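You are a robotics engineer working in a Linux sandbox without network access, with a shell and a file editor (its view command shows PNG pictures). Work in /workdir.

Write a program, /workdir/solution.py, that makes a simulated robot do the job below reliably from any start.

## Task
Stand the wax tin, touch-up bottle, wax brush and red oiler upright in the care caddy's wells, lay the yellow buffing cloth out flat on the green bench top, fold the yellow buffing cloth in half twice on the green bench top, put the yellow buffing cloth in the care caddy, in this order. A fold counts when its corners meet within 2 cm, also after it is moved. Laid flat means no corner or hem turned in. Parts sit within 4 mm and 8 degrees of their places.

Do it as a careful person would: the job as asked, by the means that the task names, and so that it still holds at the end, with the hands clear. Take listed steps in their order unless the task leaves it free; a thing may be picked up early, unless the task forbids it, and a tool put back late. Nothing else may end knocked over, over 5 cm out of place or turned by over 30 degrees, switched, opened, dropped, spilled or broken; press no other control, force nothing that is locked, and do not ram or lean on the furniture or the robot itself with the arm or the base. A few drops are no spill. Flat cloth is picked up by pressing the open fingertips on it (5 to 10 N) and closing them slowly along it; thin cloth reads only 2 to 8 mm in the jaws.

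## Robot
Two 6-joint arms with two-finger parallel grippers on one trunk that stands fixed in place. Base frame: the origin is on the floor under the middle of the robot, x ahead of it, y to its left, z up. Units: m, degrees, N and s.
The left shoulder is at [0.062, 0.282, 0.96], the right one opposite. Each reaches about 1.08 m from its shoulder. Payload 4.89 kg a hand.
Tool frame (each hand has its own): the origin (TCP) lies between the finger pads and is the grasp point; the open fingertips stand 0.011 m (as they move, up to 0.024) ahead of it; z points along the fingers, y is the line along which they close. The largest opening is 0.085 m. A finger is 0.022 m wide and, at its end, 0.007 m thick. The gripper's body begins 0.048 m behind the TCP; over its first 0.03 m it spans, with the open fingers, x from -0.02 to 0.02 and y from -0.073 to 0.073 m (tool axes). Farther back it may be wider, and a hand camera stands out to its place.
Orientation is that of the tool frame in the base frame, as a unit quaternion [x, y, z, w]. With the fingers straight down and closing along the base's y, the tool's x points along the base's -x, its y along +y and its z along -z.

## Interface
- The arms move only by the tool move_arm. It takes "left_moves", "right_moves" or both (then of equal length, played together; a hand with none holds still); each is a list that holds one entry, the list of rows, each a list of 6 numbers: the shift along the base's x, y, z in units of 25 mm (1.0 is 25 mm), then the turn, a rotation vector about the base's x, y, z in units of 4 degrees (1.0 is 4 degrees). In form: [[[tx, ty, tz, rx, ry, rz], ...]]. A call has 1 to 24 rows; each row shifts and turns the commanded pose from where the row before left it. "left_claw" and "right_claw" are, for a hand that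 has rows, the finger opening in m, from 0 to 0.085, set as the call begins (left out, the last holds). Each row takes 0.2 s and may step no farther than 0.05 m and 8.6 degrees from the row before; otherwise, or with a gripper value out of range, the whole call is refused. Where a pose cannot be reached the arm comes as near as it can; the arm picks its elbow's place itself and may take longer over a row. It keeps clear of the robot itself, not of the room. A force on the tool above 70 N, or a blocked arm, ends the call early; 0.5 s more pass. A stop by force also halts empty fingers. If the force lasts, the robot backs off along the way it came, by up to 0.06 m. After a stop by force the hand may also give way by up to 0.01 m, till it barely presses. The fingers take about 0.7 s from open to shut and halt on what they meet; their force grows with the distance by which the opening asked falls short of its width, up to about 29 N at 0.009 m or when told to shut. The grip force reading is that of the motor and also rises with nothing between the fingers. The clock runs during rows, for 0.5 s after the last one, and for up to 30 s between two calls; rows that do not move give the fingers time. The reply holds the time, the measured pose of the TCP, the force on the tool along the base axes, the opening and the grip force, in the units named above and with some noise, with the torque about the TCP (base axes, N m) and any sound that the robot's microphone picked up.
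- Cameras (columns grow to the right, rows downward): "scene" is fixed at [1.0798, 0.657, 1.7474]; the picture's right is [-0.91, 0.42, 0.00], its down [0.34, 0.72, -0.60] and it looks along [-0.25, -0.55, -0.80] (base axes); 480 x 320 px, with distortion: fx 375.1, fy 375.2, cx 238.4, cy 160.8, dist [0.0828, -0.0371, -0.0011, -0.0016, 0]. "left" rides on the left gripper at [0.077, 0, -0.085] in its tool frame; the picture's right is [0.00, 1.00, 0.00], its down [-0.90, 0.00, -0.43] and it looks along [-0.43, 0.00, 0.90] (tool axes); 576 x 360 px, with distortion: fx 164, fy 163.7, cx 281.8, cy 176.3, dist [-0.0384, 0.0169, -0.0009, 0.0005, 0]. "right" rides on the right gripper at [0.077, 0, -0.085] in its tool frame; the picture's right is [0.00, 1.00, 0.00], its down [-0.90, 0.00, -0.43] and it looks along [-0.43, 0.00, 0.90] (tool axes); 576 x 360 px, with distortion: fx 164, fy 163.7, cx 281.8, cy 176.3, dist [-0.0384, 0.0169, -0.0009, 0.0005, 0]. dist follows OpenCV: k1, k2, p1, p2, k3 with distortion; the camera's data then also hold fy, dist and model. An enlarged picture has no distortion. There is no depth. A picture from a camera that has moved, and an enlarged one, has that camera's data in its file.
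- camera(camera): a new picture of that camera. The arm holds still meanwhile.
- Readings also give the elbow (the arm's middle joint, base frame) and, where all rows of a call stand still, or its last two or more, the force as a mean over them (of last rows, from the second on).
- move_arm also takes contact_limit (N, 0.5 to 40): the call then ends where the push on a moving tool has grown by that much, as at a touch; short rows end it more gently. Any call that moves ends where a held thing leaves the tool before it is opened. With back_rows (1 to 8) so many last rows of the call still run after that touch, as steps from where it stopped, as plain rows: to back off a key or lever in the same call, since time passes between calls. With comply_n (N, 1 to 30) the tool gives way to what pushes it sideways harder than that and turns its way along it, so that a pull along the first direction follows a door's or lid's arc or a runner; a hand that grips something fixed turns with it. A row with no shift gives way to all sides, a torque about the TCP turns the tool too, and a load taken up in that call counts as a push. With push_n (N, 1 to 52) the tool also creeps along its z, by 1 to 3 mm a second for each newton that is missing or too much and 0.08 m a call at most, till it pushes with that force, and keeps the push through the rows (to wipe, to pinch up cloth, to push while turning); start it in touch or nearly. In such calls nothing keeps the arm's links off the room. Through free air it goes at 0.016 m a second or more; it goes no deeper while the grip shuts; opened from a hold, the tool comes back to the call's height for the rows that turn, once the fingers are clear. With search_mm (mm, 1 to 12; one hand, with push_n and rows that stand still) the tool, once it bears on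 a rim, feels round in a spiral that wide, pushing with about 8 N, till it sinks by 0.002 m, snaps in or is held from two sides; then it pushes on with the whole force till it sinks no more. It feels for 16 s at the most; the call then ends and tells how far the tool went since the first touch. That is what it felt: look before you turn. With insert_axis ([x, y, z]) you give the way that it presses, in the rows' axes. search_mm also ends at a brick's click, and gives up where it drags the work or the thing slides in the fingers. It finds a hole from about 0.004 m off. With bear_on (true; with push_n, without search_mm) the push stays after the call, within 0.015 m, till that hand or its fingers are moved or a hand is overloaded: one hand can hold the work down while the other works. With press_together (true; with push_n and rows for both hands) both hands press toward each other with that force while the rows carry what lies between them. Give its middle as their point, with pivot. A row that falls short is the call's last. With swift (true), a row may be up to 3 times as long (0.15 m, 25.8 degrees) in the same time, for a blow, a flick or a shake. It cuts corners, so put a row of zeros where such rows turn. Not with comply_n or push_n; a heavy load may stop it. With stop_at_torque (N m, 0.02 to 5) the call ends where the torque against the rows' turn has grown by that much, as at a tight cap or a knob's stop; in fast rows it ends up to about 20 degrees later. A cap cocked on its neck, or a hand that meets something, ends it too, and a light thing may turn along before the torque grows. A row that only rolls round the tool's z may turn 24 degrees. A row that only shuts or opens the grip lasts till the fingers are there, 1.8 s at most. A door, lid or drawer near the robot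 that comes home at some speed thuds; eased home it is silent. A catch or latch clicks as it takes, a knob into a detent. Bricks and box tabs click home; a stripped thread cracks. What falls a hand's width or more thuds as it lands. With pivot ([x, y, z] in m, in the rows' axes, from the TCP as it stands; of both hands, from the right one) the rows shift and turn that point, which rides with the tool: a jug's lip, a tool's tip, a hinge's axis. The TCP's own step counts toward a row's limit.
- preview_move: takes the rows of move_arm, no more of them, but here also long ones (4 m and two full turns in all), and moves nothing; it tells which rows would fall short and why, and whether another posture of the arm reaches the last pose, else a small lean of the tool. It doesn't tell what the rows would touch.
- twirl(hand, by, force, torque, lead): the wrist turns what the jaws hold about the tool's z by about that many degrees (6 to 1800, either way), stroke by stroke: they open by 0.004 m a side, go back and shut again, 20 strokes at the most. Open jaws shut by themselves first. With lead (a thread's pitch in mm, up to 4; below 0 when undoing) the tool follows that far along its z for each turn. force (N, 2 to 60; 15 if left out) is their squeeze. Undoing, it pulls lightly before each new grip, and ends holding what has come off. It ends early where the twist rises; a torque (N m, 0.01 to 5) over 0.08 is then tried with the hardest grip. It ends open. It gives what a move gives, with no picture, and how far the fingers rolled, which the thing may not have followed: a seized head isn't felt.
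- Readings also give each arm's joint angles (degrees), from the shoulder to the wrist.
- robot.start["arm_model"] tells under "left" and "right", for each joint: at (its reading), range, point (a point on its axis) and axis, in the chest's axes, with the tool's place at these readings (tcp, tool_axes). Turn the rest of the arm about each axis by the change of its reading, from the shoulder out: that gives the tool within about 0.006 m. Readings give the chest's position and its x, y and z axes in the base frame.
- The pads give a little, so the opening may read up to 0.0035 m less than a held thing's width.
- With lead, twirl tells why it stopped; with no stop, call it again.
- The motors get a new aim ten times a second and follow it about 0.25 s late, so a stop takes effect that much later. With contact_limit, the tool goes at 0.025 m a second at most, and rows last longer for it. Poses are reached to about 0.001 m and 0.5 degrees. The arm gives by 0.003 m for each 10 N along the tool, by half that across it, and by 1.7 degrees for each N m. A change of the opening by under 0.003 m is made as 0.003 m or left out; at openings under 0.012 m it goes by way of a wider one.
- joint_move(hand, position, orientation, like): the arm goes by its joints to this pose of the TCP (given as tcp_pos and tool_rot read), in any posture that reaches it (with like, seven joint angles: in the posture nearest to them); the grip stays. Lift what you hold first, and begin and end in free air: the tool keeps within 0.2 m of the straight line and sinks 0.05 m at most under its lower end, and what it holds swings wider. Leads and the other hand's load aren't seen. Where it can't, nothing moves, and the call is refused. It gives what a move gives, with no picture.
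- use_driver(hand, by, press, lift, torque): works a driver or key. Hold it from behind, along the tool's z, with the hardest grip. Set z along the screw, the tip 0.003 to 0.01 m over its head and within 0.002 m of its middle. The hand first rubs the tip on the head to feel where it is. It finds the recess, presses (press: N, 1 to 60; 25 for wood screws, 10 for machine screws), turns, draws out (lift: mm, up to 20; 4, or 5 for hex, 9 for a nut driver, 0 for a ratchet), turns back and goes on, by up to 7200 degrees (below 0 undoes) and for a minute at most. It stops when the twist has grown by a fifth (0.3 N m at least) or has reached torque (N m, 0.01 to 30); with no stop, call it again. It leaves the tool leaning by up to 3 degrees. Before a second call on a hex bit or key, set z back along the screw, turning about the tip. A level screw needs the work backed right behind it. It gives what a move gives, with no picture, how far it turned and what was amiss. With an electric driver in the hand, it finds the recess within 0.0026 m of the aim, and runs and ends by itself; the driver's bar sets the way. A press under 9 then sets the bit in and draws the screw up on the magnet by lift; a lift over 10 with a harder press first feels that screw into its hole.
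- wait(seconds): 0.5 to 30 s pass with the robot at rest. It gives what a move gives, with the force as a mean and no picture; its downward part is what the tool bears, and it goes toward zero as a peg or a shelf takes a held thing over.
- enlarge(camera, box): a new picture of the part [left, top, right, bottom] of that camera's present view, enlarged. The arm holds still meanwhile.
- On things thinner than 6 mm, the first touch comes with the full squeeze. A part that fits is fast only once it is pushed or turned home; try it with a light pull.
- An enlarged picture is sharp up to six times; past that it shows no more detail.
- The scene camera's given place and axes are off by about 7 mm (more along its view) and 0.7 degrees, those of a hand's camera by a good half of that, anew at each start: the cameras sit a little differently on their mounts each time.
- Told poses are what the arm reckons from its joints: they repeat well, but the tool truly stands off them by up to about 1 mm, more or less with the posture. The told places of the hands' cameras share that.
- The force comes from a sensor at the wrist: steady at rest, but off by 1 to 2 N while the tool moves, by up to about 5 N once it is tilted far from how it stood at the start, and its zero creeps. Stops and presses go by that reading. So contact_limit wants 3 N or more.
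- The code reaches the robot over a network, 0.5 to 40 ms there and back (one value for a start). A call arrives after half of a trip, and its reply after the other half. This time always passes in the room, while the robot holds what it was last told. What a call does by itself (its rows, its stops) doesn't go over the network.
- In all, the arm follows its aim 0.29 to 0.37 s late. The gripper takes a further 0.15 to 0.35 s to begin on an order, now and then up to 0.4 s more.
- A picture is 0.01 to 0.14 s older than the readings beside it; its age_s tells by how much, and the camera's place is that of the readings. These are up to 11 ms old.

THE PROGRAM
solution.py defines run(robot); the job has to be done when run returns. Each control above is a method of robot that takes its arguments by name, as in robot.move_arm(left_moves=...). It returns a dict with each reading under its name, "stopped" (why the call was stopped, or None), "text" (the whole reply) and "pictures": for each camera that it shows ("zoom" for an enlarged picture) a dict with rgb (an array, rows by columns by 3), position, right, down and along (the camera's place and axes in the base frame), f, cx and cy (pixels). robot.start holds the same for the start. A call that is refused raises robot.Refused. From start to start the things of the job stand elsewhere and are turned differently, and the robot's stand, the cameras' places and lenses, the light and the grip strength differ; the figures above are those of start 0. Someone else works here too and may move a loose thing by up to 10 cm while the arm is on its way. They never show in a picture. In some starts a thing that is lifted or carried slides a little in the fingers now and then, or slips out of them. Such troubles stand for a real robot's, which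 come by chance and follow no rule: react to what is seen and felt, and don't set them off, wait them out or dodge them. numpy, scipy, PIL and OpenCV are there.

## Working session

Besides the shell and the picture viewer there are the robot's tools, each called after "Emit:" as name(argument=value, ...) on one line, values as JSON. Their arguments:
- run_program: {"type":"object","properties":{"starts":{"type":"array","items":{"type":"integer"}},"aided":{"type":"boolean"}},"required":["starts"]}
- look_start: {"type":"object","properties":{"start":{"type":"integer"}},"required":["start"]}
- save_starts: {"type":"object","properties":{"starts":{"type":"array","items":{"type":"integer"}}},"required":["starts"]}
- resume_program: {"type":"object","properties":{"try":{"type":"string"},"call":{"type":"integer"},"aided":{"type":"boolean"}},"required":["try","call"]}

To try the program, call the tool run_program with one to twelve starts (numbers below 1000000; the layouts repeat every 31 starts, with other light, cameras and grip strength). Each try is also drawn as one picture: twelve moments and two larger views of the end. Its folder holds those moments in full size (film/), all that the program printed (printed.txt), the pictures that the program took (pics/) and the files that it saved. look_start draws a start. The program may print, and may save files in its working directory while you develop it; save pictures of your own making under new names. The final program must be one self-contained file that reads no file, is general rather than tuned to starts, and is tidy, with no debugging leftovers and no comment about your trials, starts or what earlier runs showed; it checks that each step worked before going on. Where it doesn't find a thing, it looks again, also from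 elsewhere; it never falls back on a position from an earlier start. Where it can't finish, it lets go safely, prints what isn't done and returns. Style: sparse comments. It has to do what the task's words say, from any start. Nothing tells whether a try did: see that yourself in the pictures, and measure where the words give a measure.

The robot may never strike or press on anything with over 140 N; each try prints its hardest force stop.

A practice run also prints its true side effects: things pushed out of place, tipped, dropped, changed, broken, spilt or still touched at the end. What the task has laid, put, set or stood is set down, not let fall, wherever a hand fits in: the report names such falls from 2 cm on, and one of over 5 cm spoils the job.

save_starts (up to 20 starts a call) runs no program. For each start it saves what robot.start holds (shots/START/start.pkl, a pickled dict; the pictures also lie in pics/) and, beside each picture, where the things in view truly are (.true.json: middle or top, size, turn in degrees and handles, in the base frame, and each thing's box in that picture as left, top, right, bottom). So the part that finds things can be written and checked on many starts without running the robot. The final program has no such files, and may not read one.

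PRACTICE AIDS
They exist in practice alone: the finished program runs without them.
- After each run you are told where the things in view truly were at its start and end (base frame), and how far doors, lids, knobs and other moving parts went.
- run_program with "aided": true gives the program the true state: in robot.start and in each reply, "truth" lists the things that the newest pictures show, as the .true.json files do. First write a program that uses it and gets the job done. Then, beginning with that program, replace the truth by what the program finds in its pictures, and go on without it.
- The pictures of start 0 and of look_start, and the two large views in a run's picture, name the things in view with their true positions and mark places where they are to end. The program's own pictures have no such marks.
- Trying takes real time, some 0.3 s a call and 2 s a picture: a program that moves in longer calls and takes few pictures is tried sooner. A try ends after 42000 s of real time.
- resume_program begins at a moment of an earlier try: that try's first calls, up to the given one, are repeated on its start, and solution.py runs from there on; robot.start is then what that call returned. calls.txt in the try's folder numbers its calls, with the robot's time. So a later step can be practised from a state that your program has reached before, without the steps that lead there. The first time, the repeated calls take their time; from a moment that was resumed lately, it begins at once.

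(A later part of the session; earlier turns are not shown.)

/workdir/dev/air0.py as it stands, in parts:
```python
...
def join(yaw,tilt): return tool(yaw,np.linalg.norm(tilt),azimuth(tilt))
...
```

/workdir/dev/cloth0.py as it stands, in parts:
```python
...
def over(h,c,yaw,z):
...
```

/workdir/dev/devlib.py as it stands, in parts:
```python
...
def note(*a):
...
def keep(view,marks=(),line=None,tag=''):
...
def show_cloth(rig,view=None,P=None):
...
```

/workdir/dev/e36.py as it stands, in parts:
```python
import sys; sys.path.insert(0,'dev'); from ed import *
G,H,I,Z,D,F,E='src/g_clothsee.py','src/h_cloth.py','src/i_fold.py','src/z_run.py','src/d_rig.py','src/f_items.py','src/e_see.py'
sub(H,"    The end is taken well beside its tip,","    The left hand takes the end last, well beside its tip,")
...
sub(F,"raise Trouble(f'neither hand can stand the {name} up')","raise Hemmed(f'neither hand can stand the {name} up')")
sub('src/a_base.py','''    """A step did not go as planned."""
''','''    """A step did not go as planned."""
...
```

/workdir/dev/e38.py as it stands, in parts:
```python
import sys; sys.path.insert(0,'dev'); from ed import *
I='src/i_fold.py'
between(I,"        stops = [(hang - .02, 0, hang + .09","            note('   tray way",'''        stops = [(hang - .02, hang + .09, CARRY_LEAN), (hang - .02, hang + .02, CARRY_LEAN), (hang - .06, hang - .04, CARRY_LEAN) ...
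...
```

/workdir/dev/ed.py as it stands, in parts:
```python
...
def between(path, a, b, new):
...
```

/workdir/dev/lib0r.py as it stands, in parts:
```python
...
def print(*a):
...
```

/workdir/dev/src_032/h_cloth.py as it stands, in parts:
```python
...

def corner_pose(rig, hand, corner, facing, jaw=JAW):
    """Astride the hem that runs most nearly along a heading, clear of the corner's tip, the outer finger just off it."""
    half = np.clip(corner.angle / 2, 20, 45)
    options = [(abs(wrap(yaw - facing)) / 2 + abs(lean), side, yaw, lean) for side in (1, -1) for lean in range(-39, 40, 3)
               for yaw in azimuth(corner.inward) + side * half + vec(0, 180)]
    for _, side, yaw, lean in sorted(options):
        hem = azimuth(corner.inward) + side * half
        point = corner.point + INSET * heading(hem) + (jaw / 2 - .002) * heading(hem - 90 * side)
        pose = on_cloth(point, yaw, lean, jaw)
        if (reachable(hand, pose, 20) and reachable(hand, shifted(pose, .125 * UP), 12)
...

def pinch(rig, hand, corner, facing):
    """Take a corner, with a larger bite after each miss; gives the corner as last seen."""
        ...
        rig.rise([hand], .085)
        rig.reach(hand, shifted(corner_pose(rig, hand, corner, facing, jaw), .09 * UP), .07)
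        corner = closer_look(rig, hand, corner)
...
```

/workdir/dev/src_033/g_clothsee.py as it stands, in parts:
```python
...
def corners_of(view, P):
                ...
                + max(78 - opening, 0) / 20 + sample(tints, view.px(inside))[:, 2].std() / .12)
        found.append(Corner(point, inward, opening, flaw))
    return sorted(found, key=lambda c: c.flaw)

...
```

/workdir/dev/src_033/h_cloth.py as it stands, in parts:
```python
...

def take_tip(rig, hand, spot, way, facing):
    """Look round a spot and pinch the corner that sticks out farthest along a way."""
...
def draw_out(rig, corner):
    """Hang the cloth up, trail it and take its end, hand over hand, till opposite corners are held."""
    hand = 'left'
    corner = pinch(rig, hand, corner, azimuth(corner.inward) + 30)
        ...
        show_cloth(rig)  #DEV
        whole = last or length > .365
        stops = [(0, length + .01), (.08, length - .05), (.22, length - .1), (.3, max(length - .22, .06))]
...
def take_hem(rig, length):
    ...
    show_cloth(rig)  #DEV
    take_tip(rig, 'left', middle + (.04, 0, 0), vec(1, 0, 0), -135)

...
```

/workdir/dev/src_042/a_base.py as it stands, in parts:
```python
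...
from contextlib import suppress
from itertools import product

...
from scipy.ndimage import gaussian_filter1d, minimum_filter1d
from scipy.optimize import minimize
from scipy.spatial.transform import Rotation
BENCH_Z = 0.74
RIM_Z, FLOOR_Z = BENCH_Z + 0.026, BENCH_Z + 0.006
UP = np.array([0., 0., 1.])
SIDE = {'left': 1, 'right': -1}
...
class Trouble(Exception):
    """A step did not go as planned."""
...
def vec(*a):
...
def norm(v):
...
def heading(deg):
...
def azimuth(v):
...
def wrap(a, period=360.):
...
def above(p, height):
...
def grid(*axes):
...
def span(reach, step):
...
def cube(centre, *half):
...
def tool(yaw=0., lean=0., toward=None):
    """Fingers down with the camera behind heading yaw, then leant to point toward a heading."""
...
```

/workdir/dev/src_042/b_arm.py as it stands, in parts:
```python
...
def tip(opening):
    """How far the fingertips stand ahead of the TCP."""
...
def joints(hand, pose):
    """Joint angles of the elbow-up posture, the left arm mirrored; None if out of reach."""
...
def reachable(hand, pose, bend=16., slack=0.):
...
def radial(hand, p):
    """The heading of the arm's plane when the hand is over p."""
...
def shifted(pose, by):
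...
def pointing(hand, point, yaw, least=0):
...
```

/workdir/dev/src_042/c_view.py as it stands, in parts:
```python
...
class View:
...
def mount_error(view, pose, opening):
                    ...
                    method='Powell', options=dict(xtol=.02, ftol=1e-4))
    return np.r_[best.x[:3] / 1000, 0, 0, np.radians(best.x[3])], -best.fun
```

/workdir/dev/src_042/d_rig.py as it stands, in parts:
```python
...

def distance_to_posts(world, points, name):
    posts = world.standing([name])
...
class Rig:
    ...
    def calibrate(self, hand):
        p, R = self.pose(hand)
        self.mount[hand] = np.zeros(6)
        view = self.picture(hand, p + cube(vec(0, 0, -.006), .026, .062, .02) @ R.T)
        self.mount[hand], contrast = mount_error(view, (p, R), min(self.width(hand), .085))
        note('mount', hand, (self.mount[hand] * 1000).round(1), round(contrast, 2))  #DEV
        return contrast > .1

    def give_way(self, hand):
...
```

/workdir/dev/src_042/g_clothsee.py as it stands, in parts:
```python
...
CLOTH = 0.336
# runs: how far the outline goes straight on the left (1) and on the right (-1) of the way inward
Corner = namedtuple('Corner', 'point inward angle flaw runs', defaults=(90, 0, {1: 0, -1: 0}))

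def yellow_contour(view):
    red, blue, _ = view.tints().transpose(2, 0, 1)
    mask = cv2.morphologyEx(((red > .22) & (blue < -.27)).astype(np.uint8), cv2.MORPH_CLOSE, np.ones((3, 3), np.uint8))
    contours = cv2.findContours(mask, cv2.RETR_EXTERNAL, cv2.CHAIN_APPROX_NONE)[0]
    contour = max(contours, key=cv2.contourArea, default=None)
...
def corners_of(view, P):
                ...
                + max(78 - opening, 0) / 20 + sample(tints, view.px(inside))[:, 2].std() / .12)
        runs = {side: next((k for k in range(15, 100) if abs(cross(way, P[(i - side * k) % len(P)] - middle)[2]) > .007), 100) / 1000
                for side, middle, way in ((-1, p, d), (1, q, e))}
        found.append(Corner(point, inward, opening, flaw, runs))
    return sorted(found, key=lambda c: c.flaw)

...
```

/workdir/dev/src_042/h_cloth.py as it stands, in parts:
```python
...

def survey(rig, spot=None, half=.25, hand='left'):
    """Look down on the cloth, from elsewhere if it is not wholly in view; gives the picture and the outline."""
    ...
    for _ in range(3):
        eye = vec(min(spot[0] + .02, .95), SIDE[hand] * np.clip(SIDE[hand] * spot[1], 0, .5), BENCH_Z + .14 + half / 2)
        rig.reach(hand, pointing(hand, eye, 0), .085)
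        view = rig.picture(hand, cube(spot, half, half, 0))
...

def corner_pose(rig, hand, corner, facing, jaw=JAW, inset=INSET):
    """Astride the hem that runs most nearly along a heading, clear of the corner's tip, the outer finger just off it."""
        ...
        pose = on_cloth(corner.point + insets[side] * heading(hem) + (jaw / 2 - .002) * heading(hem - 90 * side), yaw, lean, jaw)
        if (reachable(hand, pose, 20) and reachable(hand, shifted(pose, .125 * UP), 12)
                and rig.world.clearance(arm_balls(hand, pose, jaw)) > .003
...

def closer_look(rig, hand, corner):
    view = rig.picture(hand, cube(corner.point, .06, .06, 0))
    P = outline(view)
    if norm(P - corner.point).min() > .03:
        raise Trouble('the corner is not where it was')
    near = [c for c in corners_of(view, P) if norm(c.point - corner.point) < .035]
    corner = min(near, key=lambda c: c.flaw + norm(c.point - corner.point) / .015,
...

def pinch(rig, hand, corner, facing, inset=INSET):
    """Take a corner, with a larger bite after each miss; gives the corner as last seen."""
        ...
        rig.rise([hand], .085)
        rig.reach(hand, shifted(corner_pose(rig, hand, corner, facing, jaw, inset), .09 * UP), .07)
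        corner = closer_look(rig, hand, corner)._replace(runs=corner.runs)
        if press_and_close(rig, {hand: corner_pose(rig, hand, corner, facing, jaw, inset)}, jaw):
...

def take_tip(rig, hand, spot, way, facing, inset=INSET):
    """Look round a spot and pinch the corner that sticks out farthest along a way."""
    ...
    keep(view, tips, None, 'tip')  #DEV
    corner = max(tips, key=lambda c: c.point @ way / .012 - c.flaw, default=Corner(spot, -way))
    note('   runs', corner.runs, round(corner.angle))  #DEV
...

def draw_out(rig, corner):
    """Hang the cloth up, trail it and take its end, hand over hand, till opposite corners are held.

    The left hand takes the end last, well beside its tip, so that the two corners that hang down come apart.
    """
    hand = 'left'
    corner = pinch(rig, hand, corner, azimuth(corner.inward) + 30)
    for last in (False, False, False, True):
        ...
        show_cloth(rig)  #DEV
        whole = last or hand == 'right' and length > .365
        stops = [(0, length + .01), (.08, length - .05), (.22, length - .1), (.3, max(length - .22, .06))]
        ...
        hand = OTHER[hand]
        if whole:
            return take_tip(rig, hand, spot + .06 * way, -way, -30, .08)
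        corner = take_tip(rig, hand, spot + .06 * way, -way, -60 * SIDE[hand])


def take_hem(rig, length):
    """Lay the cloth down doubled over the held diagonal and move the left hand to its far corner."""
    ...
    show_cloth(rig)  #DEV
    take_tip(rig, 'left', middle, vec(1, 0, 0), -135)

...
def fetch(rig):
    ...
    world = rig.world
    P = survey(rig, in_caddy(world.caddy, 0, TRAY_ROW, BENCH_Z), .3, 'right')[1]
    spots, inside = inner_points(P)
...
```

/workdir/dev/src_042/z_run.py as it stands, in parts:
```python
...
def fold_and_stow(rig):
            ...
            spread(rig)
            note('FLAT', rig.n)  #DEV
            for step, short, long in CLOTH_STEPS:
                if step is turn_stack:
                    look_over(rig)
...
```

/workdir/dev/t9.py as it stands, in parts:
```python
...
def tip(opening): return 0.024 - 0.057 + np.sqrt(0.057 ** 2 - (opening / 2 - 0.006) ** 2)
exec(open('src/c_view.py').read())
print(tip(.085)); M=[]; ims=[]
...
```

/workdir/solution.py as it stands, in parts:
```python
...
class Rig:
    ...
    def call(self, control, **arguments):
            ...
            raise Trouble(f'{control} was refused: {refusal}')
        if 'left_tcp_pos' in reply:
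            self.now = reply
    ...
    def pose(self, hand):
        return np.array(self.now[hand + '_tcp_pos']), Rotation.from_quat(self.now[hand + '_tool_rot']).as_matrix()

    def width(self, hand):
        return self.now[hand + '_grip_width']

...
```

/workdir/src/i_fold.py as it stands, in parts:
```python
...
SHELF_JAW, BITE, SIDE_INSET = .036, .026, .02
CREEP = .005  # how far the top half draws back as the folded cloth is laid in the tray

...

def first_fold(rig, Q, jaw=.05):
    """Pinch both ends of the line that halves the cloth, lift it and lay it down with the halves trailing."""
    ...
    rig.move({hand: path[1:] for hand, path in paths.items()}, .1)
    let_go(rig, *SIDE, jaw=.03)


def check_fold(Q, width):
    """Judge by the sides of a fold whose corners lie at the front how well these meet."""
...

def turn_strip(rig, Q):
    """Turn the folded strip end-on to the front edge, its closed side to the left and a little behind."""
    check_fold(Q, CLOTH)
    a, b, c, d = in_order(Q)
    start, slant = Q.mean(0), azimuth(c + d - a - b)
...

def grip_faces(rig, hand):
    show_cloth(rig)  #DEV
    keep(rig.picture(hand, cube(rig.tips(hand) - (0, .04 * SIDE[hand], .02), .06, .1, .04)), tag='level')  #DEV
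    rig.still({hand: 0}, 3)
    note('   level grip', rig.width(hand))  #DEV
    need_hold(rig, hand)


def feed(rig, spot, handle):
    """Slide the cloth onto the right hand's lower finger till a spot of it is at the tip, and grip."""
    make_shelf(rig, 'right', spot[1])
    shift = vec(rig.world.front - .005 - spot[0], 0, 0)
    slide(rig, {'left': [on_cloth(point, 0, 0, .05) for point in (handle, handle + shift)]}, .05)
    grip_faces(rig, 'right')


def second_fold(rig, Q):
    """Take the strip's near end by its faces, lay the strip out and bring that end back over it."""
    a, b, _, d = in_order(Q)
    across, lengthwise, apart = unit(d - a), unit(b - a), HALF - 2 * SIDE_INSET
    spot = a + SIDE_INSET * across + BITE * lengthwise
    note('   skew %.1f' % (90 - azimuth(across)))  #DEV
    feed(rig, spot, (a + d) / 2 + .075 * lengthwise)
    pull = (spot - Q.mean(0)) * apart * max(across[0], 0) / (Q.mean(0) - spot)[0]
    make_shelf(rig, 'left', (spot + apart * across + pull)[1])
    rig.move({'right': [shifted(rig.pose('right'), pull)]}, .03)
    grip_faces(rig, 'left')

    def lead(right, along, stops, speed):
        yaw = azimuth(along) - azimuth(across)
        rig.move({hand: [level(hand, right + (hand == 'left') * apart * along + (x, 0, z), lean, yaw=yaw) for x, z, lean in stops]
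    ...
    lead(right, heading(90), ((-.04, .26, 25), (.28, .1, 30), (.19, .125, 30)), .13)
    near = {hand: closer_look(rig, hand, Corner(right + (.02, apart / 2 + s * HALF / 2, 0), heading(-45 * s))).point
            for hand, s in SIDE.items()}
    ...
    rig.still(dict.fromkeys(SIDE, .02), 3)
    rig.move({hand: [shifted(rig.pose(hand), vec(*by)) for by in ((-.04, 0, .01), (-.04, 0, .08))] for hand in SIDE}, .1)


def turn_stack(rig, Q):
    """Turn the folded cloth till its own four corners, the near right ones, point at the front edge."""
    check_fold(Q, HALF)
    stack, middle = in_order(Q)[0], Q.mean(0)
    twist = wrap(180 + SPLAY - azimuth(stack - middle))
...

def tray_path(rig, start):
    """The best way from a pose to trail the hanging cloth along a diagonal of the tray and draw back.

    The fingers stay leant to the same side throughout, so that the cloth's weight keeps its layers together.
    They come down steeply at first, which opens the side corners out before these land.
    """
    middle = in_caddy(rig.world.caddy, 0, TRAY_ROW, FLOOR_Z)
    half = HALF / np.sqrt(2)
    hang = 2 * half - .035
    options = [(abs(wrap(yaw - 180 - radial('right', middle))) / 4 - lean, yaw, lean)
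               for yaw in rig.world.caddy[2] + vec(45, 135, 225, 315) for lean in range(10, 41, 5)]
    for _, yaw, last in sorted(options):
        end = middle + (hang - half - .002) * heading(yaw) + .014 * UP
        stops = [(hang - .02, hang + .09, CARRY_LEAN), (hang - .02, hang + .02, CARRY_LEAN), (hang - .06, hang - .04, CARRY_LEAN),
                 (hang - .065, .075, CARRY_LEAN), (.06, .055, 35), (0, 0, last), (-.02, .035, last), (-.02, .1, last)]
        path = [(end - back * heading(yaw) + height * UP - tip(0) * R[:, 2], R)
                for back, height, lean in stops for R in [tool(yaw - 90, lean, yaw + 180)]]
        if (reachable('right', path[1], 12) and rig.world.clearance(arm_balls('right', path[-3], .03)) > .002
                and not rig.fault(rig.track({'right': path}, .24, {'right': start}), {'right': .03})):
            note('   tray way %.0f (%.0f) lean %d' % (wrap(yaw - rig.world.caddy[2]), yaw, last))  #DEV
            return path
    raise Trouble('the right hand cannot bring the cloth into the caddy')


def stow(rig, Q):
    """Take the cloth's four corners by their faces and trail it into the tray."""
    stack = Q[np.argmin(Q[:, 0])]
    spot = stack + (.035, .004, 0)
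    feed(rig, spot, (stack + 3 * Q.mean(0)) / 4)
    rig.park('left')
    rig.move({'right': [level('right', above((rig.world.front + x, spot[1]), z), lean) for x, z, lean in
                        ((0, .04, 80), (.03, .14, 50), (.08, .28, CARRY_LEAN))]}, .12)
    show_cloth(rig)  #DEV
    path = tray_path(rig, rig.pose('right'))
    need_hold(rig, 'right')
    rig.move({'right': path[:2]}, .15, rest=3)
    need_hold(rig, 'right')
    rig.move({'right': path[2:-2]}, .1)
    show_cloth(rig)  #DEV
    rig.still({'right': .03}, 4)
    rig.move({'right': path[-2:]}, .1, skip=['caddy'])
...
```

```bash
cd /workdir; cat > /tmp/e1.py <<'E'
import sys; sys.path.insert(0,'dev'); from ed import *
G='src/g_clothsee.py'; H='src/h_cloth.py'; I='src/i_fold.py'; Z='src/z_run.py'
between(G,"# runs: how far","\n\n\ndef yellow_contour","Corner = namedtuple('Corner', 'point inward angle flaw', defaults=(90, 0))")
between(G,"        runs = {side","    return sorted(found","        found.append(Corner(point, inward, opening, flaw))\n")
between(H,"def corner_pose","        if (reachable(hand, pose, 20)",'''def corner_pose(rig, hand, corner, facing, jaw=JAW):
    """Astride the hem that runs most nearly along a heading, clear of the corner's tip, the outer finger just off it."""
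    half = np.clip(corner.angle / 2, 20, 45)
    options = [(abs(wrap(yaw - facing)) / 2 + abs(lean), side, yaw, lean) for side in (1, -1) for lean in range(-39, 40, 3)
               for yaw in azimuth(corner.inward) + side * half + vec(0, 180)]
    for _, side, yaw, lean in sorted(options):
        hem = azimuth(corner.inward) + side * half
        pose = on_cloth(corner.point + INSET * heading(hem) + (jaw / 2 - .002) * heading(hem - 90 * side), yaw, lean, jaw)
''')
sub(H,"def pinch(rig, hand, corner, facing, inset=INSET)","def pinch(rig, hand, corner, facing)")
sub(H,"facing, jaw, inset)","facing, jaw)",2)
sub(H,"._replace(runs=corner.runs)","")
sub(H,"way, facing, inset=INSET)","way, facing)")
between(H,"    corner = max(tips","\n\ndef draw_out","    return pinch(rig, hand, max(tips, key=lambda c: c.point @ way / .012 - c.flaw, default=Corner(spot, -way)), facing)\n")
between(H,"till opposite corners are held.","    hand = 'left'\n    corner = pinch",'till opposite corners are held."""\n')
sub(H,"last or hand == 'right' and length > .365","last or length > .365")
sub(H,"""        if whole:
            return take_tip(rig, hand, spot + .06 * way, -way, -30, .08)
        corner = take_tip(rig, hand, spot + .06 * way, -way, -60 * SIDE[hand])
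""","""        corner = take_tip(rig, hand, spot + .06 * way, -way, -60 * SIDE[hand])
        if whole:
            return
""")
sub(H,"take_tip(rig, 'left', middle, vec","take_tip(rig, 'left', middle + (.04, 0, 0), vec")
sub(H,"half=.25, hand='left'):","half=.25, hand='left', yaw=0):")
sub(H,"rig.reach(hand, pointing(hand, eye, 0), .085)","rig.reach(hand, pointing(hand, eye, yaw), .085)")
sub(H,"""        eye = vec(min(spot[0] + .02, .95), SIDE[hand] * np.clip(SIDE[hand] * spot[1], 0, .5), BENCH_Z + .14 + half / 2)
""","""        x, y, _ = spot + .02 * heading(yaw)
        eye = above((min(x, .95), SIDE[hand] * np.clip(SIDE[hand] * y, 0, .5)), .14 + half / 2)
""")
sub('src/d_rig.py',"""        self.mount[hand], contrast = mount_error(view, (p, R), min(self.width(hand), .085))
        note('mount', hand, (self.mount[hand] * 1000).round(1), round(contrast, 2))  #DEV
        return contrast > .1
""","""        self.mount[hand] = mount_error(view, (p, R), min(self.width(hand), .085))
        note('mount', hand, (self.mount[hand] * 1000).round(1))  #DEV
""")
sub('src/d_rig.py',"        self.mount[hand] = np.zeros(6)\n","")
sub('src/c_view.py',"np.radians(best.x[3])], -best.fun","np.radians(best.x[3])]")
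sub('src/a_base.py',"import minimize","import least_squares, minimize")
sub('src/a_base.py',"from itertools","from copy import copy\nfrom itertools")
sub(I,"def first_fold(",'''def true_up(rig):
    """Look at the flat cloth from two opposite sides and so find how the left camera is tilted on its mount."""
    looks = [survey(rig, yaw=yaw) for yaw in (90, -90)]
    if max(misfit(P, CLOTH, CLOTH) for _, P in looks) > 3:
        return
    pixels = [(view, view.px(quadrangle(P))) for view, P in looks]

    def mount(tilt):
        return np.r_[PADS - Rotation.from_rotvec((*tilt, 0)).apply(PADS), tilt, 0]

    def offset(tilt):
        a, b = [copy(view).corrected(mount(tilt)).on(uv, BENCH_Z + .002).mean(0) for view, uv in pixels]
        return (a - b)[:2] * 1000

    tilt = least_squares(offset, (0, 0)).x
    note('   tilt', np.degrees(tilt).round(2), offset((0, 0)).round(1))  #DEV
    if norm(tilt) < np.radians(2.5):
        rig.mount['left'] += mount(tilt)


def check_fold(rig, width):
    """Judge by the outline of a fold whose corners lie at the front how well these meet."""
    P = survey(rig)[1]
    if misfit(P, HALF, width) > 1.7:
        raise Trouble('the fold has not come out square')
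    Q = in_order(quadrangle(P))
    right, _, left, near = sides(Q)
    apart = np.hypot(2 * (max(left, right) - HALF), near - width)
    note('   gap %.0f' % (1000 * apart), (sides(Q) * 1000).round(), (bluntness(P, Q) * 1000).round())  #DEV
    if apart > .018 or abs(left - right) > .01 or bluntness(P, Q[::3]).max() > .012:
        raise Trouble('the corners of the fold do not meet')


def first_fold(''')
between(I,"def check_fold(Q, width)","def turn_strip","")
sub(I,"    let_go(rig, *SIDE, jaw=.03)\n","    let_go(rig, *SIDE, jaw=.03)\n    check_fold(rig, CLOTH)\n")
sub(I,"    check_fold(Q, CLOTH)\n","")
sub(I,"    check_fold(Q, HALF)\n","")
sub(I,"(-.04, 0, .08))] for hand in SIDE}, .1)\n","(-.04, 0, .08))] for hand in SIDE}, .1)\n    check_fold(rig, HALF)\n")
sub(I,"CREEP = .005","PADS = vec(0, .028, .12)  # where a hand camera shows the fingertips, in its own axes\nCREEP = .005")
sub(H,"def closer_look(rig, hand, corner):\n    view = rig.picture(hand, cube(corner.point, .06, .06, 0))","def closer_look(rig, hand, corner, slack=.03):\n    view = rig.picture(hand, cube(corner.point, slack + .03, slack + .03, 0))")
sub(H,"if norm(P - corner.point).min() > .03:","if norm(P - corner.point).min() > slack:")
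sub(H,"if norm(c.point - corner.point) < .035]","if norm(c.point - corner.point) < slack + .005]")
sub(I,"heading(-45 * s))).point","heading(-45 * s)), .045).point")
between(I,"def grip_faces","def second_fold",'''def grip_faces(rig, hand):
    show_cloth(rig)  #DEV
    rig.still({hand: 0}, 3)
    note('   level grip', rig.width(hand))  #DEV
    need_hold(rig, hand)


def arches(rig):
    """Whether the cloth has stubbed on the right hand's lower finger, which shows as a dark hollow over it."""
    point = rig.tips('right') + rig.width('right') / 2 * rig.pose('right')[1][:, 1]
    view = rig.picture('right', cube(rig.tips('right') + (0, .04, -.02), .06, .1, .04))
    keep(view, tag='level')  #DEV
    hollow, lit = [sample(view.tints(), view.px(point + grid(*axes)))[..., 2] for axes in (
        (span(.012, .002) - .006, [-.012], span(.005, .001) + .0155), (span(.03, .01) + .07, span(.02, .01) + .03, [.006]))]
    note('   hollow %.2f' % (hollow < np.percentile(lit, 85) - .5).mean())  #DEV
    return (hollow < np.percentile(lit, 85) - .5).mean() > .4


def feed(rig, spot, handle):
    """Slide the cloth onto the right hand's lower finger till a spot of it is at the tip, and grip."""
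    make_shelf(rig, 'right', spot[1])
    path = [on_cloth(handle + (x, 0, 0), 0, 0, .05) for x in (0, rig.world.front - .005 - spot[0])]
    slide(rig, {'left': path}, .05)
    if arches(rig):
        slide(rig, {'left': path[::-1]}, .05)
        raise Trouble('the cloth has caught on the finger')
    grip_faces(rig, 'right')


''')
sub(Z,"            note('FLAT', rig.n)  #DEV\n","            note('FLAT', rig.n)  #DEV\n            true_up(rig)\n")
E
python3 /tmp/e1.py; grep -h "gap " runs/042_*/log.txt runs/035_*/log.txt | cut -c1-60 | tr '\n' ';'; cat dev/mk4.py dev/sm3.sh; ls dev | tr '\n' ' '
```

```text
   gap 5 [168. 337. 170. 334.];   gap 15 [174. 175. 169. 176.];   gap 28 [164. 340. 181. 348.];   gap 29 [164. 340. 181. 348.];   gap 28 [164. 340. 181. 348.];   gap 6 [168. 338. 171. 336.];   gap 11 [173. 172. 172. 169.];   gap 3 [170. 339. 168. 337.];   gap 17 [175. 173. 170. 178.];   gap 4 [169. 338. 170. 337.];   gap 11 [170. 174. 172. 176.];   gap 9 [168. 342. 165. 345.];   gap 10 [170. 172. 172. 174.];   gap 6 [171. 338. 168. 335.];   gap 13 [173. 173. 170. 175.];   gap 4 [169. 339. 169. 334.];   gap 12 [173. 172. 171. 177.];   gap 17 [176. 337. 164. 337.];   gap 8 [165. 336. 172. 339.];   gap 8 [171. 174. 172. 170.];   gap 4 [169. 340. 170. 337.];   gap 13 [167. 175. 174. 168.];   gap 6 [170. 341. 171. 335.];   gap 6 [169. 336. 169. 341.];   gap 7 [171. 337. 168. 339.];   gap 12 [170. 175. 173. 172.];   gap 3 [168. 339. 169. 333.];   gap 12 [173. 175. 169. 175.];   gap 5 [170. 338. 168. 338.];   gap 11 [171. 174. 172. 174.];   gap 5 [169. 337. 170. 340.];   gap 9 [172. 173. 172. 173.];   gap 2 [169. 341. 169. 336.];   gap 6 [169. 175. 171. 169.];   gap 29 [166. 345. 181. 350.];   gap 29 [166. 345. 181. 349.];   gap 30 [166. 346. 181. 350.];   gap 8 [171. 342.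 171. 341.];   gap 5 [169. 337. 169. 341.];   gap 11 [173. 173. 172. 174.];   gap 2 [169. 339. 169. 336.];   gap 12 [174. 172. 170. 172.];   gap 4 [170. 340. 168. 337.];   gap 10 [171. 173. 173. 171.];def fill_wells(rig): look_over(rig)
def look_over(rig):
    W=rig.world; rig.rise(SIDE,.14); rig.picture('scene')
    for offsets in ({'right': -.26, 'left': .26}, {'left': .46, 'right': 0}):
        for hand, y in offsets.items(): rig.reach(hand, (vec(.8,y,1.06), tool(0, 8)), .085)
    for h in SIDE: rig.green[h]=vec(np.log(74/96),np.log(82/96),4.42)
    b=true(rig,'bench','top')['top']; c=true(rig,'caddy'); W.front,W.back,W.right,W.left=b[0]-.325,b[0]+.325,b[1]-.52,b[1]+.52
    W.caddy=vec(*c['centre'][:2],c['yaw']) if c else vec(.9,-.25,30)
    for n in ITEMS: W.place(n,well(W,n))
    W.posts['cloth']=[]
_S={'n':0,'st':'heap'}; _rp=Rig.__init__
def _init(self,r):
    global RIG; RIG=self; _rp(self,r)
Rig.__init__=_init
def _after(name,fn):
    old=globals()[name]
    def new(*a,**k):
        r=old(*a,**k); fn(r); return r
    globals()[name]=new
L=.167
def _f(*p): M=work_middle(RIG.world)+UP*.002; return np.array([M+(x,y,0) for x,y in p])
def _set(*p): _S['p']=_f(*p)
_after('lay_away',lambda r:_set((.1,L),(-L,L),(-L,-L),(.1,-L)))
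_after('draw_back',lambda r:_set((L,L-.03),(L-.03,L),(-L+.03,L),(-L,L-.03),(-L,-L+.03),(-L+.03,-L),(L-.03,-L),(L,-L+.03)))
_after('stroke_out',lambda r:_set((L,L),(-L,L),(-L,-L),(L,-L)))
def _rel(y): return y-work_middle(RIG.world)[1]
def _rect(x0,x1,y,w): _set((x1,y+w),(x0,y+w),(x0,y-w),(x1,y-w))
_lg=let_go
def let_go(rig,*h,jaw=JAW):
    _lg(rig,*h,jaw=jaw)
    if jaw==.05: _set((.07,L),(-.2,L),(-.24,-L),(.07,-L))
    if jaw==.03: _rect(-.17,-.002,_rel((rig.tips('left')+rig.tips('right'))[1]/2),L)
_sl=slide
def slide(rig,stops,*a):
    _sl(rig,stops,*a); y=_rel(rig.tips('left')[1])
    if len(stops)==2: _rect(-.19,.146,y,L/2); _S['y']=y
    elif a==(.07,): _set(*[vec(-.076,y)+.119*heading(a)[:2] for a in (8,98,188,278)])
_cl=closer_look
def closer_look(rig,hand,c):
    r=_cl(rig,hand,c)
    if holds(rig,'left') and hand=='right' and 'y' in _S: _rect(-.18,-.012,_S['y'],L/2)
    return r
def _poly(names):
    m.wide=.005
    if 'stow' in names and 'survey' in names: return caddy_points(RIG.world.caddy[None],vec((.08,.04),(-.08,.04),(-.08,-.12),(.08,-.12)),.752)[0]
    if 'p' not in _S: _set((.1,.18),(.05,.1),(.06,-.05),(.13,-.05),(.15,.12))
    if 'hanging_length' in names:
        _S['h']=_S.get('h',0)+1; T=RIG.tips('left' if holds(RIG,'left') else 'right'); k=1 if _S['h']>1+HOPS else .7; return np.array([T,T+(-.04,.04,-.3*k),T+(0,0,-.44*k),T+(.04,-.04,-.3*k)])
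    elif 'take_hem' in names and 'pinch' not in names: _set((.08,0),(-.12,.2),(-.12,-.2))
    elif 'draw_out' in names and 'pinch' not in names: s=1 if _S['h']%2 else -1; _set((-.05,-.08*s),(0,-.03*s),(0,.1*s),(-.1,.1*s),(-.1,-.03*s))
    return _S['p']
m.poly=_poly; HOPS=int(__import__('sys').argv[1])%2
_mv=Rig.move
def _move(rig,paths,speed=.24,*a,**k):
    if speed==.007:
        _S['s']=_S.get('s',0)+1; L=.39 if _S['s']==1 else .27; mid=(rig.tips('left')+rig.tips('right'))/2
        return _mv(rig,{h:[pointing(h,mid+vec(0,s*L/2,0),rig.yaw(h))] for h,s in SIDE.items()})
    return _mv(rig,paths,speed,*a,**k)
Rig.move=_move
cd /workdir; h=$1; shift; for s in $@; do echo "$s $(python3 -W ignore dev/mock.py $s /workdir/dev/$h 2>&1| tail -2 | tr '\n' ' ') $(grep -E '^(TROUBLE|Trouble|[A-Za-z]*Error|<run|   fold|   tray|STOWED)' /tmp/mock/log.txt | cut -c1-130 | tr '\n' ' ')"; done 2>&1 | cut -c1-520
aided_items.py air0.py att.py build.sh cl.sh cloth0.py creep.py data.py devlib.py e1.py e2.py e3.py e34.py e35.py e36.py e37.py e38.py e4.py e5.py e6.py e7.py ed.py final.sh guard.py guard2.py h_cloth_v1.py h_cloth_v2.py h_cloth_v3.py h_cloth_v4.py i_fold_v1.py i_fold_v2.py i_fold_v3.py i_fold_v4.py i_fold_v5.py i_fold_v6.py lg.sh lib0.py lib0r.py lib1.py m.png m1.png mk1.py mk2.py mk3.py mk4.py mk5.py mock.py mont.py olditems.py overview.py pick.py r0.png r16.png r2.png r3.png rough.py scenes0.png scenes1.png sm.sh sm3.sh src_030 src_032 src_033 src_042 steps.py stubs.py t1.py t10.py t11.py t12.py t13.py t14.py t15.py t16.py t17.py t18.py t19.py t2.py t20.py t21.py t22.py t23.py t24.py t25.py t26.py t3.py t30.py t31.py t32.py t33.py t34.py t35.py t36.py t37.py t38.py t39.py t4.py t40.py t41.py t42.py t43.py t44.py t45.py t5.py t6.py t7.py t8.py t9.py util.py x1.py x10.py x11.py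 x12.py x13.py x14.py x15.py x16.py x17.py x18.py x19.py x2.py x20.py x21.py x22.py x3.py x4.py x5.py x6.py x7.py x8.py x8lib.py x9.py 
```

```bash
cd /workdir; cat > /tmp/e2.py <<'E'
import sys; sys.path.insert(0,'dev'); from ed import *
I='src/i_fold.py'
between(I,"def tray_path",None,'''def tray_path(rig, start):
    """The best way from a pose to trail the hanging cloth into the tray and draw back, and the wall it then lies over.

    The fingers stay leant to the same side throughout, so that the cloth's weight keeps its layers together.
    Its open side lands over a wall, where the loose corner hangs free instead of tucking under.
    """
    middle = tray_middle(rig.world)
    half = HALF / np.sqrt(2)
    hang = 2 * half - .035
    options = [(abs(wrap(yaw - 180 - radial('right', middle))) / 4 - lean, yaw, lean)
               for yaw in rig.world.caddy[2] + vec(45, 225, 315) for lean in range(0, 36, 5)]
    for _, yaw, last in sorted(options):
        end = middle + (hang - half - .002) * heading(yaw) + .09 * heading(yaw - 45) + .014 * UP
        stops = [(hang - .02, hang + .09, CARRY_LEAN), (hang - .02, hang + .02, CARRY_LEAN), (hang - .06, hang - .04, CARRY_LEAN),
                 (hang - .065, .08, CARRY_LEAN), (.06, .06, min(last + 15, 35)), (0, .005, last), (-.02, .035, last), (-.02, .1, last)]
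        path = [(end - back * heading(yaw) + height * UP - tip(0) * R[:, 2], R)
                for back, height, lean in stops for R in [tool(yaw - 90, lean, yaw + 180)]]
        if (reachable('right', path[1], 12) and rig.world.clearance(arm_balls('right', path[-3], .03)) > .002
                and not rig.fault(rig.track({'right': path}, .24, {'right': start}), {'right': .03})):
            note('   tray way %.0f (%.0f) lean %d' % (wrap(yaw - rig.world.caddy[2]), yaw, last))  #DEV
            return path, yaw - 45
    raise Trouble('the right hand cannot bring the cloth into the caddy')


def draw_in(rig, P, wall):
    """Press the fingertips on the cloth beside its spine and slide it to the middle of the tray."""
    a, b = [P[np.argmin(P @ heading(wall + s))] for s in (45, -45)]
    twist = np.clip(wrap(azimuth(b - a) - wall - 90, 180), -20, 20)
    here = (a + b) / 2 + .035 * heading(wall + twist)
    there = tray_middle(rig.world) - (HALF / 2 - .028) * heading(wall)
    ahead = radial('right', here)
    note('   spine', (rig.world.caddy_local(np.array([a, b])) * 1000 - (0, 1000 * TRAY_ROW)).round().tolist(), 'twist %.0f' % twist)  #DEV
    for _, lean, yaw in sorted((lean + abs(wrap(yaw - wall, 180)) / 4, lean, yaw) for lean in range(0, 50, 3) for yaw in ahead + span(90, 15)):
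        path = [shifted(on_cloth(point, yaw + t, lean, .03), (FLOOR_Z - BENCH_Z) * UP) for point, t in ((here, twist), (there, 0))]
        if all(reachable('right', pose) and reachable('right', shifted(pose, .07 * UP))
               and rig.world.clearance(arm_balls('right', pose, .03)) > .006 for pose in path):
            note('   draw in lean %d yaw %.0f' % (lean, wrap(yaw - wall, 180)))  #DEV
            return slide(rig, {'right': path}, .03)
    raise Trouble('the right hand cannot draw the cloth into the tray')


def stow(rig, Q):
    """Take the cloth's four corners by their faces, trail it into the tray and draw it to the middle."""
    stack = Q[np.argmin(Q[:, 0])]
    spot = stack + (.035, .004, 0)
    feed(rig, spot, (stack + 3 * Q.mean(0)) / 4)
    rig.park('left')
    rig.move({'right': [level('right', above((rig.world.front + x, spot[1]), z), lean) for x, z, lean in
                        ((0, .04, 80), (.03, .14, 50), (.08, .28, CARRY_LEAN))]}, .12)
    show_cloth(rig)  #DEV
    path, wall = tray_path(rig, rig.pose('right'))
    need_hold(rig, 'right')
    rig.move({'right': path[:2]}, .15, rest=3)
    need_hold(rig, 'right')
    rig.move({'right': path[2:-2]}, .1)
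    show_cloth(rig)  #DEV
    rig.still({'right': .03}, 4)
    rig.move({'right': path[-2:]}, .1, skip=['caddy'])
    for tries_left in (3, 2, 1, 0):
        P = outline(survey(rig, tray_middle(rig.world) + .03 * heading(wall), .2, 'right')[0], .012)
        note('   in tray %.0f misfit %.1f' % (1000 * rig.world.tray_distance(P).max(), misfit(P, HALF, HALF)))  #DEV
        if rig.world.tray_distance(P).max() < -.006 or not tries_left:
            break
        draw_in(rig, P, wall)
    if rig.world.tray_distance(P).max() > .005 or misfit(P, HALF, HALF) > 3:
        raise Trouble('the cloth does not lie folded in the tray')
''')
sub('src/d_rig.py',"def distance_to_posts","""def tray_middle(world):
    return in_caddy(world.caddy, 0, TRAY_ROW, FLOOR_Z)


def distance_to_posts""")
sub('src/h_cloth.py',"in_caddy(world.caddy, 0, TRAY_ROW, BENCH_Z)","tray_middle(world)")
E
python3 /tmp/e2.py; grep -n "TRAY_ROW" src/*.py; bash dev/build.sh src/z_run.py; ls shots | tr '\n' ' '; ls shots/0; ls shots/0/pics; cd dev; cat > t46.py <<'E'
from steps import *
for run in ('033','035','042'):
  for name,step,n,v,C,L,m,f in steps(run,['turn_stack']):
    P=outline(v); Q=in_order(quadrangle(P)); print(name,(bluntness(P,Q)*1000).round().astype(int).tolist(),end='; ')
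E
python3 t46.py; grep -l tray_path t*.py
```

```text
src/d_rig.py:7:WELL_ROW, TRAY_ROW, TRAY_HALF = .11, -.038, .106
src/d_rig.py:51:        return np.abs(self.caddy_local(points) - (0, TRAY_ROW)).max(-1) - TRAY_HALF
src/d_rig.py:81:    return in_caddy(world.caddy, 0, TRAY_ROW, FLOOR_Z)
src/e_see.py:88:    for middle, half, sign in ((vec(0, 0), CADDY_HALF, 1), (vec(0, TRAY_ROW), vec(TRAY_HALF, TRAY_HALF), -1)):
src/i_fold.py:198:    note('   spine', (rig.world.caddy_local(np.array([a, b])) * 1000 - (0, 1000 * TRAY_ROW)).round().tolist(), 'twist %.0f' % twist)  #DEV
0 1 10 11 12 13 14 15 16 17 18 19 2 20 21 22 23 24 25 26 27 28 29 3 30 4 5 6 7 8 9 pics
start.pkl
000_left.json
000_left.png
000_left.true.json
000_right.json
000_right.png
000_right.true.json
000_scene.json
000_scene.png
000_scene.true.json
033_125 [5, 2, 5, 6]; 033_133 [2, 3, 3, 2]; 033_141 [8, 8, 3, 2]; 033_144 [4, 2, 4, 0]; 033_148 [3, 2, 3, 1]; 033_153 [3, 2, 4, 2]; 033_154 [2, 2, 3, 5]; 035_155 [1, 3, 4, 4]; 035_157 [2, 3, 3, 8]; 035_159 [1, 4, 4, 6]; 035_160 [4, 2, 4, 4]; 035_165 [4, 3, 4, 7]; 035_169 [3, 4, 3, 5]; 035_171 [2, 2, 2, 3]; 035_173 [1, 4, 3, 4]; 042_176 [4, 3, 2, 5]; 042_178 [2, 3, 3, 2]; 042_179 [5, 4, 3, 8]; 042_180 [1, 4, 4, 8]; 042_181 [12, 3, 5, 6]; 042_182 [4, 3, 2, 6]; 042_183 [1, 4, 4, 8]; 042_187 [8, 2, 1, 8]; 042_187 [3, 2, 3, 3]; 042_189 [0, 3, 4, 3]; t21.py
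```

```bash
cd /workdir/dev; cat > t47.py <<'E'
import sys,json,pickle; sys.path.insert(0,'/workdir')
import solution as S
from solution import *
out=[]
S.note=lambda *a: out.append(' '.join(map(str,a)).strip())
class Rb: pass
for k in range(31):
    r=Rb(); r.start=pickle.load(open('/workdir/shots/%d/start.pkl'%k,'rb')); rig=Rig(r); rig.picture=lambda *a:None
    T=json.load(open('/workdir/shots/%d/pics/000_scene.true.json'%k)); rig.truth=T if isinstance(T,list) else T['things']; true_world(rig); W=rig.world
    rig.now=dict(rig.now)
    def put(h,pose,w): rig.now[h+'_tcp_pos']=pose[0]; rig.now[h+'_tool_rot']=Rotation.from_matrix(pose[1]).as_quat(); rig.now[h+'_grip_width']=w
    put('left',pointing('left',vec(.47,.56,1.02),0),.085); y=max(caddy_left(W)+.14,.04)
    put('right',level('right',above((W.front+.08,y),.28),42),.004); out.clear(); M=tray_middle(W)
    try:
        path,wall=tray_path(rig,rig.pose('right')); put('right',path[-1],.03)
        P=M+np.array([a*heading(wall)+b*heading(wall+90) for a in(.015,.17) for b in(-.084,.084)])
        S.slide=lambda rig,p,j: out.append(str(rig.fault(rig.track({'right':p['right']},.05,{'right':p['right'][0]}))))
        draw_in(rig,P,wall); out.append('wall %.0f front %.0f'%(1000*(P[:,1].min()-W.right),1000*(P[:,0].min()-W.front)))
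    except Trouble as t: out.append(str(t))
    print(k,M[:2].round(2),round(W.caddy[2]),[o for o in out if 'spine' not in o])
E
python3 t47.py
```

```text
0 [ 0.92 -0.23] 78 ['the right hand cannot bring the cloth into the caddy']
1 [ 0.87 -0.27] -41 ['tray way -135 (184) lean 35', 'draw in lean 0 yaw -1', 'None', 'wall 220 front 96']
2 [ 0.9  -0.25] -176 ['tray way -45 (139) lean 35', 'draw in lean 0 yaw 2', 'None', 'wall 353 front 155']
3 [ 0.79 -0.22] -145 ['tray way -45 (170) lean 35', 'draw in lean 0 yaw 4', 'None', 'wall 390 front 32']
4 [ 0.94 -0.24] 84 ['the right hand cannot bring the cloth into the caddy']
5 [ 0.85 -0.22] 152 ['tray way 45 (197) lean 35', 'draw in lean 0 yaw 5', 'None', 'wall 355 front 68']
6 [ 0.87 -0.21] 152 ['tray way 45 (197) lean 35', 'draw in lean 0 yaw 6', 'None', 'wall 371 front 89']
7 [ 0.88 -0.34] -139 ['tray way -45 (176) lean 35', 'draw in lean 0 yaw 3', 'None', 'wall 264 front 107']
8 [ 0.88 -0.41] -30 ['tray way -135 (195) lean 35', 'draw in lean 0 yaw 7', 'None', 'wall 165 front 101']
9 [ 0.96 -0.24] 37 ['the right hand cannot bring the cloth into the caddy']
10 [ 0.81 -0.4 ] -36 ['tray way -135 (189) lean 35', 'draw in lean 0 yaw -1', 'None', 'wall 183 front 27']
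11 [ 0.91 -0.24] 89 ['tray way 45 (134) lean 35', 'draw in lean 0 yaw 7', 'None', 'wall 366 front 227']
12 [ 0.87 -0.28] 90 ['tray way 45 (135) lean 35', 'draw in lean 0 yaw 4', 'None', 'wall 384 front 191']
13 [ 0.85 -0.17] 131 ['tray way 45 (176) lean 35', 'draw in lean 0 yaw 0', 'None', 'wall 431 front 76']
14 [ 0.8  -0.34] -119 ['tray way -45 (196) lean 35', 'draw in lean 0 yaw -3', 'None', 'wall 243 front 14']
15 [ 0.84 -0.46] -37 ['tray way -135 (188) lean 35', 'draw in lean 3 yaw -4', 'None', 'wall 128 front 57']
16 [ 0.97 -0.4 ] 113 ['tray way 45 (158) lean 35', 'draw in lean 12 yaw 2', 'None', 'wall 222 front 228']
17 [ 0.85 -0.25] -89 ['tray way -45 (226) lean 35', 'draw in lean 0 yaw 1', 'None', 'wall 305 front 86']
18 [ 0.87 -0.37] 133 ['tray way 45 (178) lean 35', 'draw in lean 0 yaw -1', 'None', 'wall 230 front 102']
19 [ 0.96 -0.32] 164 ['tray way 45 (209) lean 35', 'draw in lean 15 yaw -0', 'None', 'wall 247 front 176']
20 [ 0.94 -0.19] 143 ['tray way 45 (188) lean 35', 'draw in lean 15 yaw 1', 'None', 'wall 350 front 158']
21 [ 0.9  -0.31] 89 ['tray way 45 (134) lean 35', 'draw in lean 0 yaw 3', 'None', 'wall 352 front 225']
22 [ 0.94 -0.41] 9 ['the right hand cannot bring the cloth into the caddy']
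23 [ 0.89 -0.43] 48 ['the right hand cannot bring the cloth into the caddy']
24 [ 0.9  -0.16] -165 ['tray way -45 (150) lean 35', 'draw in lean 0 yaw -4', 'None', 'wall 474 front 183']
25 [ 0.83 -0.19] 157 ['tray way 45 (202) lean 35', 'draw in lean 0 yaw 2', 'None', 'wall 335 front 46']
26 [ 0.91 -0.21] -145 ['tray way -45 (170) lean 35', 'draw in lean 0 yaw 3', 'None', 'wall 398 front 144']
27 [ 0.77 -0.35] -104 ['tray way -45 (211) lean 35', 'draw in lean 0 yaw -5', 'None', 'wall 219 front -11']
28 [ 0.86 -0.27] -41 ['tray way -135 (184) lean 35', 'draw in lean 0 yaw -0', 'None', 'wall 323 front 86']
29 [ 0.87 -0.24] -97 ['tray way -45 (218) lean 35', 'draw in lean 0 yaw -4', 'None', 'wall 327 front 42']
30 [ 0.81 -0.37] -29 ['tray way -135 (196) lean 35', 'draw in lean 0 yaw -5', 'None', 'wall 214 front 26']
```

```bash
cd /workdir; cat > /tmp/e3.py <<'E'
import sys; sys.path.insert(0,'dev'); from ed import *
I='src/i_fold.py'
between(I,"    options = [(abs(wrap(yaw - 180 - radial","        end = middle",'''    options = [(abs(askew) - lean, wall, wall + 45 + askew, lean)
               for wall in rig.world.caddy[2] + vec(0, 180, 270) for askew in range(-20, 21, 4) for lean in range(0, 36, 5)]
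    for _, wall, yaw, last in sorted(options, key=lambda option: option[0] + abs(wrap(option[2] - 180)) / 4):
''')
sub(I,"return path, yaw - 45","return path, wall")
E
python3 /tmp/e3.py;  bash dev/build.sh src/z_run.py; cd dev; python3 t47.py | grep -E '^(0|4|9|22|23|11|21) '
```

```text
0 [ 0.92 -0.23] 78 ['tray way 57 (135) lean 35', 'draw in lean 0 yaw 4', 'None', 'wall 315 front 249']
4 [ 0.94 -0.24] 84 ['tray way 57 (141) lean 35', 'draw in lean 6 yaw -3', 'None', 'wall 408 front 268']
9 [ 0.96 -0.24] 37 ['tray way -155 (242) lean 35', 'draw in lean 15 yaw -6', 'None', 'wall 231 front 175']
11 [ 0.91 -0.24] 89 ['tray way 45 (134) lean 35', 'draw in lean 0 yaw 7', 'None', 'wall 366 front 227']
21 [ 0.9  -0.31] 89 ['tray way 45 (134) lean 35', 'draw in lean 0 yaw 3', 'None', 'wall 352 front 225']
22 [ 0.94 -0.41] 9 ['tray way -155 (214) lean 20', 'draw in lean 6 yaw -3', 'None', 'wall 122 front 160']
23 [ 0.89 -0.43] 48 ['tray way 53 (101) lean 35', 'draw in lean 0 yaw 5', 'None', 'wall 166 front 239']
```

```bash
cd /workdir/dev; sed -e 's/for k in range(31)/for k in (0,9,22,23)/' -e '/^    try:/,$d' t47.py > t48.py; cat >> t48.py <<'E'
    half=HALF/np.sqrt(2); hang=2*half-.035; last=35
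    for w in (0,180):
      for sk in (0,):
        yaw=W.caddy[2]+w+45+sk
        end = M + (hang - half - .002) * heading(yaw) + .09 * heading(yaw - 45) + .014 * UP
        stops = [(hang - .02, hang + .09, CARRY_LEAN), (hang - .02, hang + .02, CARRY_LEAN), (hang - .06, hang - .04, CARRY_LEAN),
                 (hang - .065, .08, CARRY_LEAN), (.06, .06, min(last + 15, 35)), (0, .005, last), (-.02, .035, last), (-.02, .1, last)]
        path = [(end - back * heading(yaw) + height * UP - tip(0) * R[:, 2], R) for back, height, lean in stops for R in [tool(yaw - 90, lean, yaw + 180)]]
        print(k,round(yaw),[None if joints('right',p) is None else joints('right',p)[2:].round().astype(int).tolist() for p in path[:6]], round(1000*W.clearance(arm_balls('right',path[-3],.03))), rig.fault(rig.track({'right': path}, .24), {'right': .03}))
E
python3 t48.py
```

```text
0 123 [None, None, [19, 104, 130, -22], [26, 114, 130, -22], [30, 110, 124, -16], [33, 113, 124, -11]] 26 the right hand would leave its reach at [ 0.99 -0.21  1.07]
0 303 [None, None, None, None, None, None] 0 the right hand would leave its reach at [ 0.84 -0.22  1.07]
9 82 [None, None, None, None, None, None] 26 the right hand would leave its reach at [ 0.89 -0.14  1.06]
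9 262 [[43, 92, 48, -178], [51, 101, 48, -178], [58, 106, 48, 178], [62, 114, 48, 178], [63, 112, 55, 174], [65, 114, 56, 168]] -30 the right hand would leave its reach at [ 0.9  -0.21  1.07]
22 54 [None, None, None, None, None, None] 26 the right hand would leave its reach at [ 0.88 -0.32  1.06]
22 234 [[65, 119, 51, -154], [71, 128, 51, -154], [79, 134, 50, -157], [82, 143, 50, -158], [87, 139, 56, -165], [92, 143, 55, -171]] -89 the right arm would touch something at [ 0.89 -0.38  0.97]
23 93 [None, [14, 85, 132, -4], [22, 91, 132, -1], [29, 100, 132, -1], [23, 94, 125, 4], [14, 90, 125, 8]] 26 the right hand would leave its reach at [ 0.95 -0.45  1.07]
23 273 [[45, 68, 52, 149], [54, 77, 52, 149], [56, 81, 53, 145], [61, 90, 54, 145], [57, 91, 60, 144], [51, 90, 62, 140]] -202 the right arm would touch something at [ 0.8  -0.35  1.07]
```

```bash
cd /workdir; cat > /tmp/e4.py <<'E'
import sys; sys.path.insert(0,'dev'); from ed import *
I='src/i_fold.py'
between(I,"    options = [(abs(askew)","        if (reachable('right', path[1], 12)",'''    options = [(abs(askew) - lean + abs(wrap(yaw - 180)) / 4 - 1000 * out, wall, out, yaw, lean)
               for wall, out in zip(rig.world.caddy[2] + vec(0, 90, 180, 270), (.09, 0, .09, .09))
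               for askew in range(-20, 21, 4) for yaw in [wall + 45 + askew] for lean in range(CARRY_LEAN, 23, -6)]
    for _, wall, out, yaw, lean in sorted(options):
        end = middle + (hang - half - .002) * heading(yaw) + out * heading(yaw - 45) + .014 * UP
        stops = [(hang - .02, hang + .08), (hang - .02, hang + .02), (hang - .06, hang - .04), (hang - .065, .08),
                 (.06, .06), (0, .005), (-.02, .035), (-.02, .1)]
        path = [(end - back * heading(yaw) + height * UP - tip(0) * R[:, 2], R)
                for back, height in stops for R in [tool(yaw - 90, lean - 7 * (back < .1), yaw + 180)]]
''')
sub(I,"Its open side lands over a wall, where the loose corner hangs free instead of tucking under.","Its open side lands over a wall (not that by the wells), where the loose corner hangs free and cannot tuck under.")
E
python3 /tmp/e4.py;  bash dev/build.sh src/z_run.py; cd dev; time python3 t47.py | grep -v 'way -\?[14]3\?5 ([0-9]*) lean 42'; cd ..; bash dev/sm3.sh mk4.py 1 9
```

```text
1 sim 316.89999999999316     fold {'left': ([0.8, 0.36], 90, 0), 'right': ([0.79, 0.05], 90, 0)} TypeError: closer_look() takes 3 positional arguments but 4 were given 
9 sim 316.8999999999931     fold {'left': ([0.8, 0.35], 90, 0), 'right': ([0.79, 0.04], 90, 0)} TypeError: closer_look() takes 3 positional arguments but 4 were given Traceback (most recent call last):
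  File "/workdir/dev/t47.py", line 15, in <module>
    path,wall=tray_path(rig,rig.pose('right')); put('right',path[-1],.03)
              ~~~~~~~~~^^^^^^^^^^^^^^^^^^^^^^^
  File "/workdir/solution.py", line 1902, in tray_path
    note('   tray way %.0f (%.0f) lean %d' % (wrap(yaw - rig.world.caddy[2]), yaw, last))  #DEV
                                                                                   ^^^^
NameError: name 'last' is not defined. Did you mean: 'list'?

real	0m0.444s
user	0m0.594s
sys	0m0.055s
```

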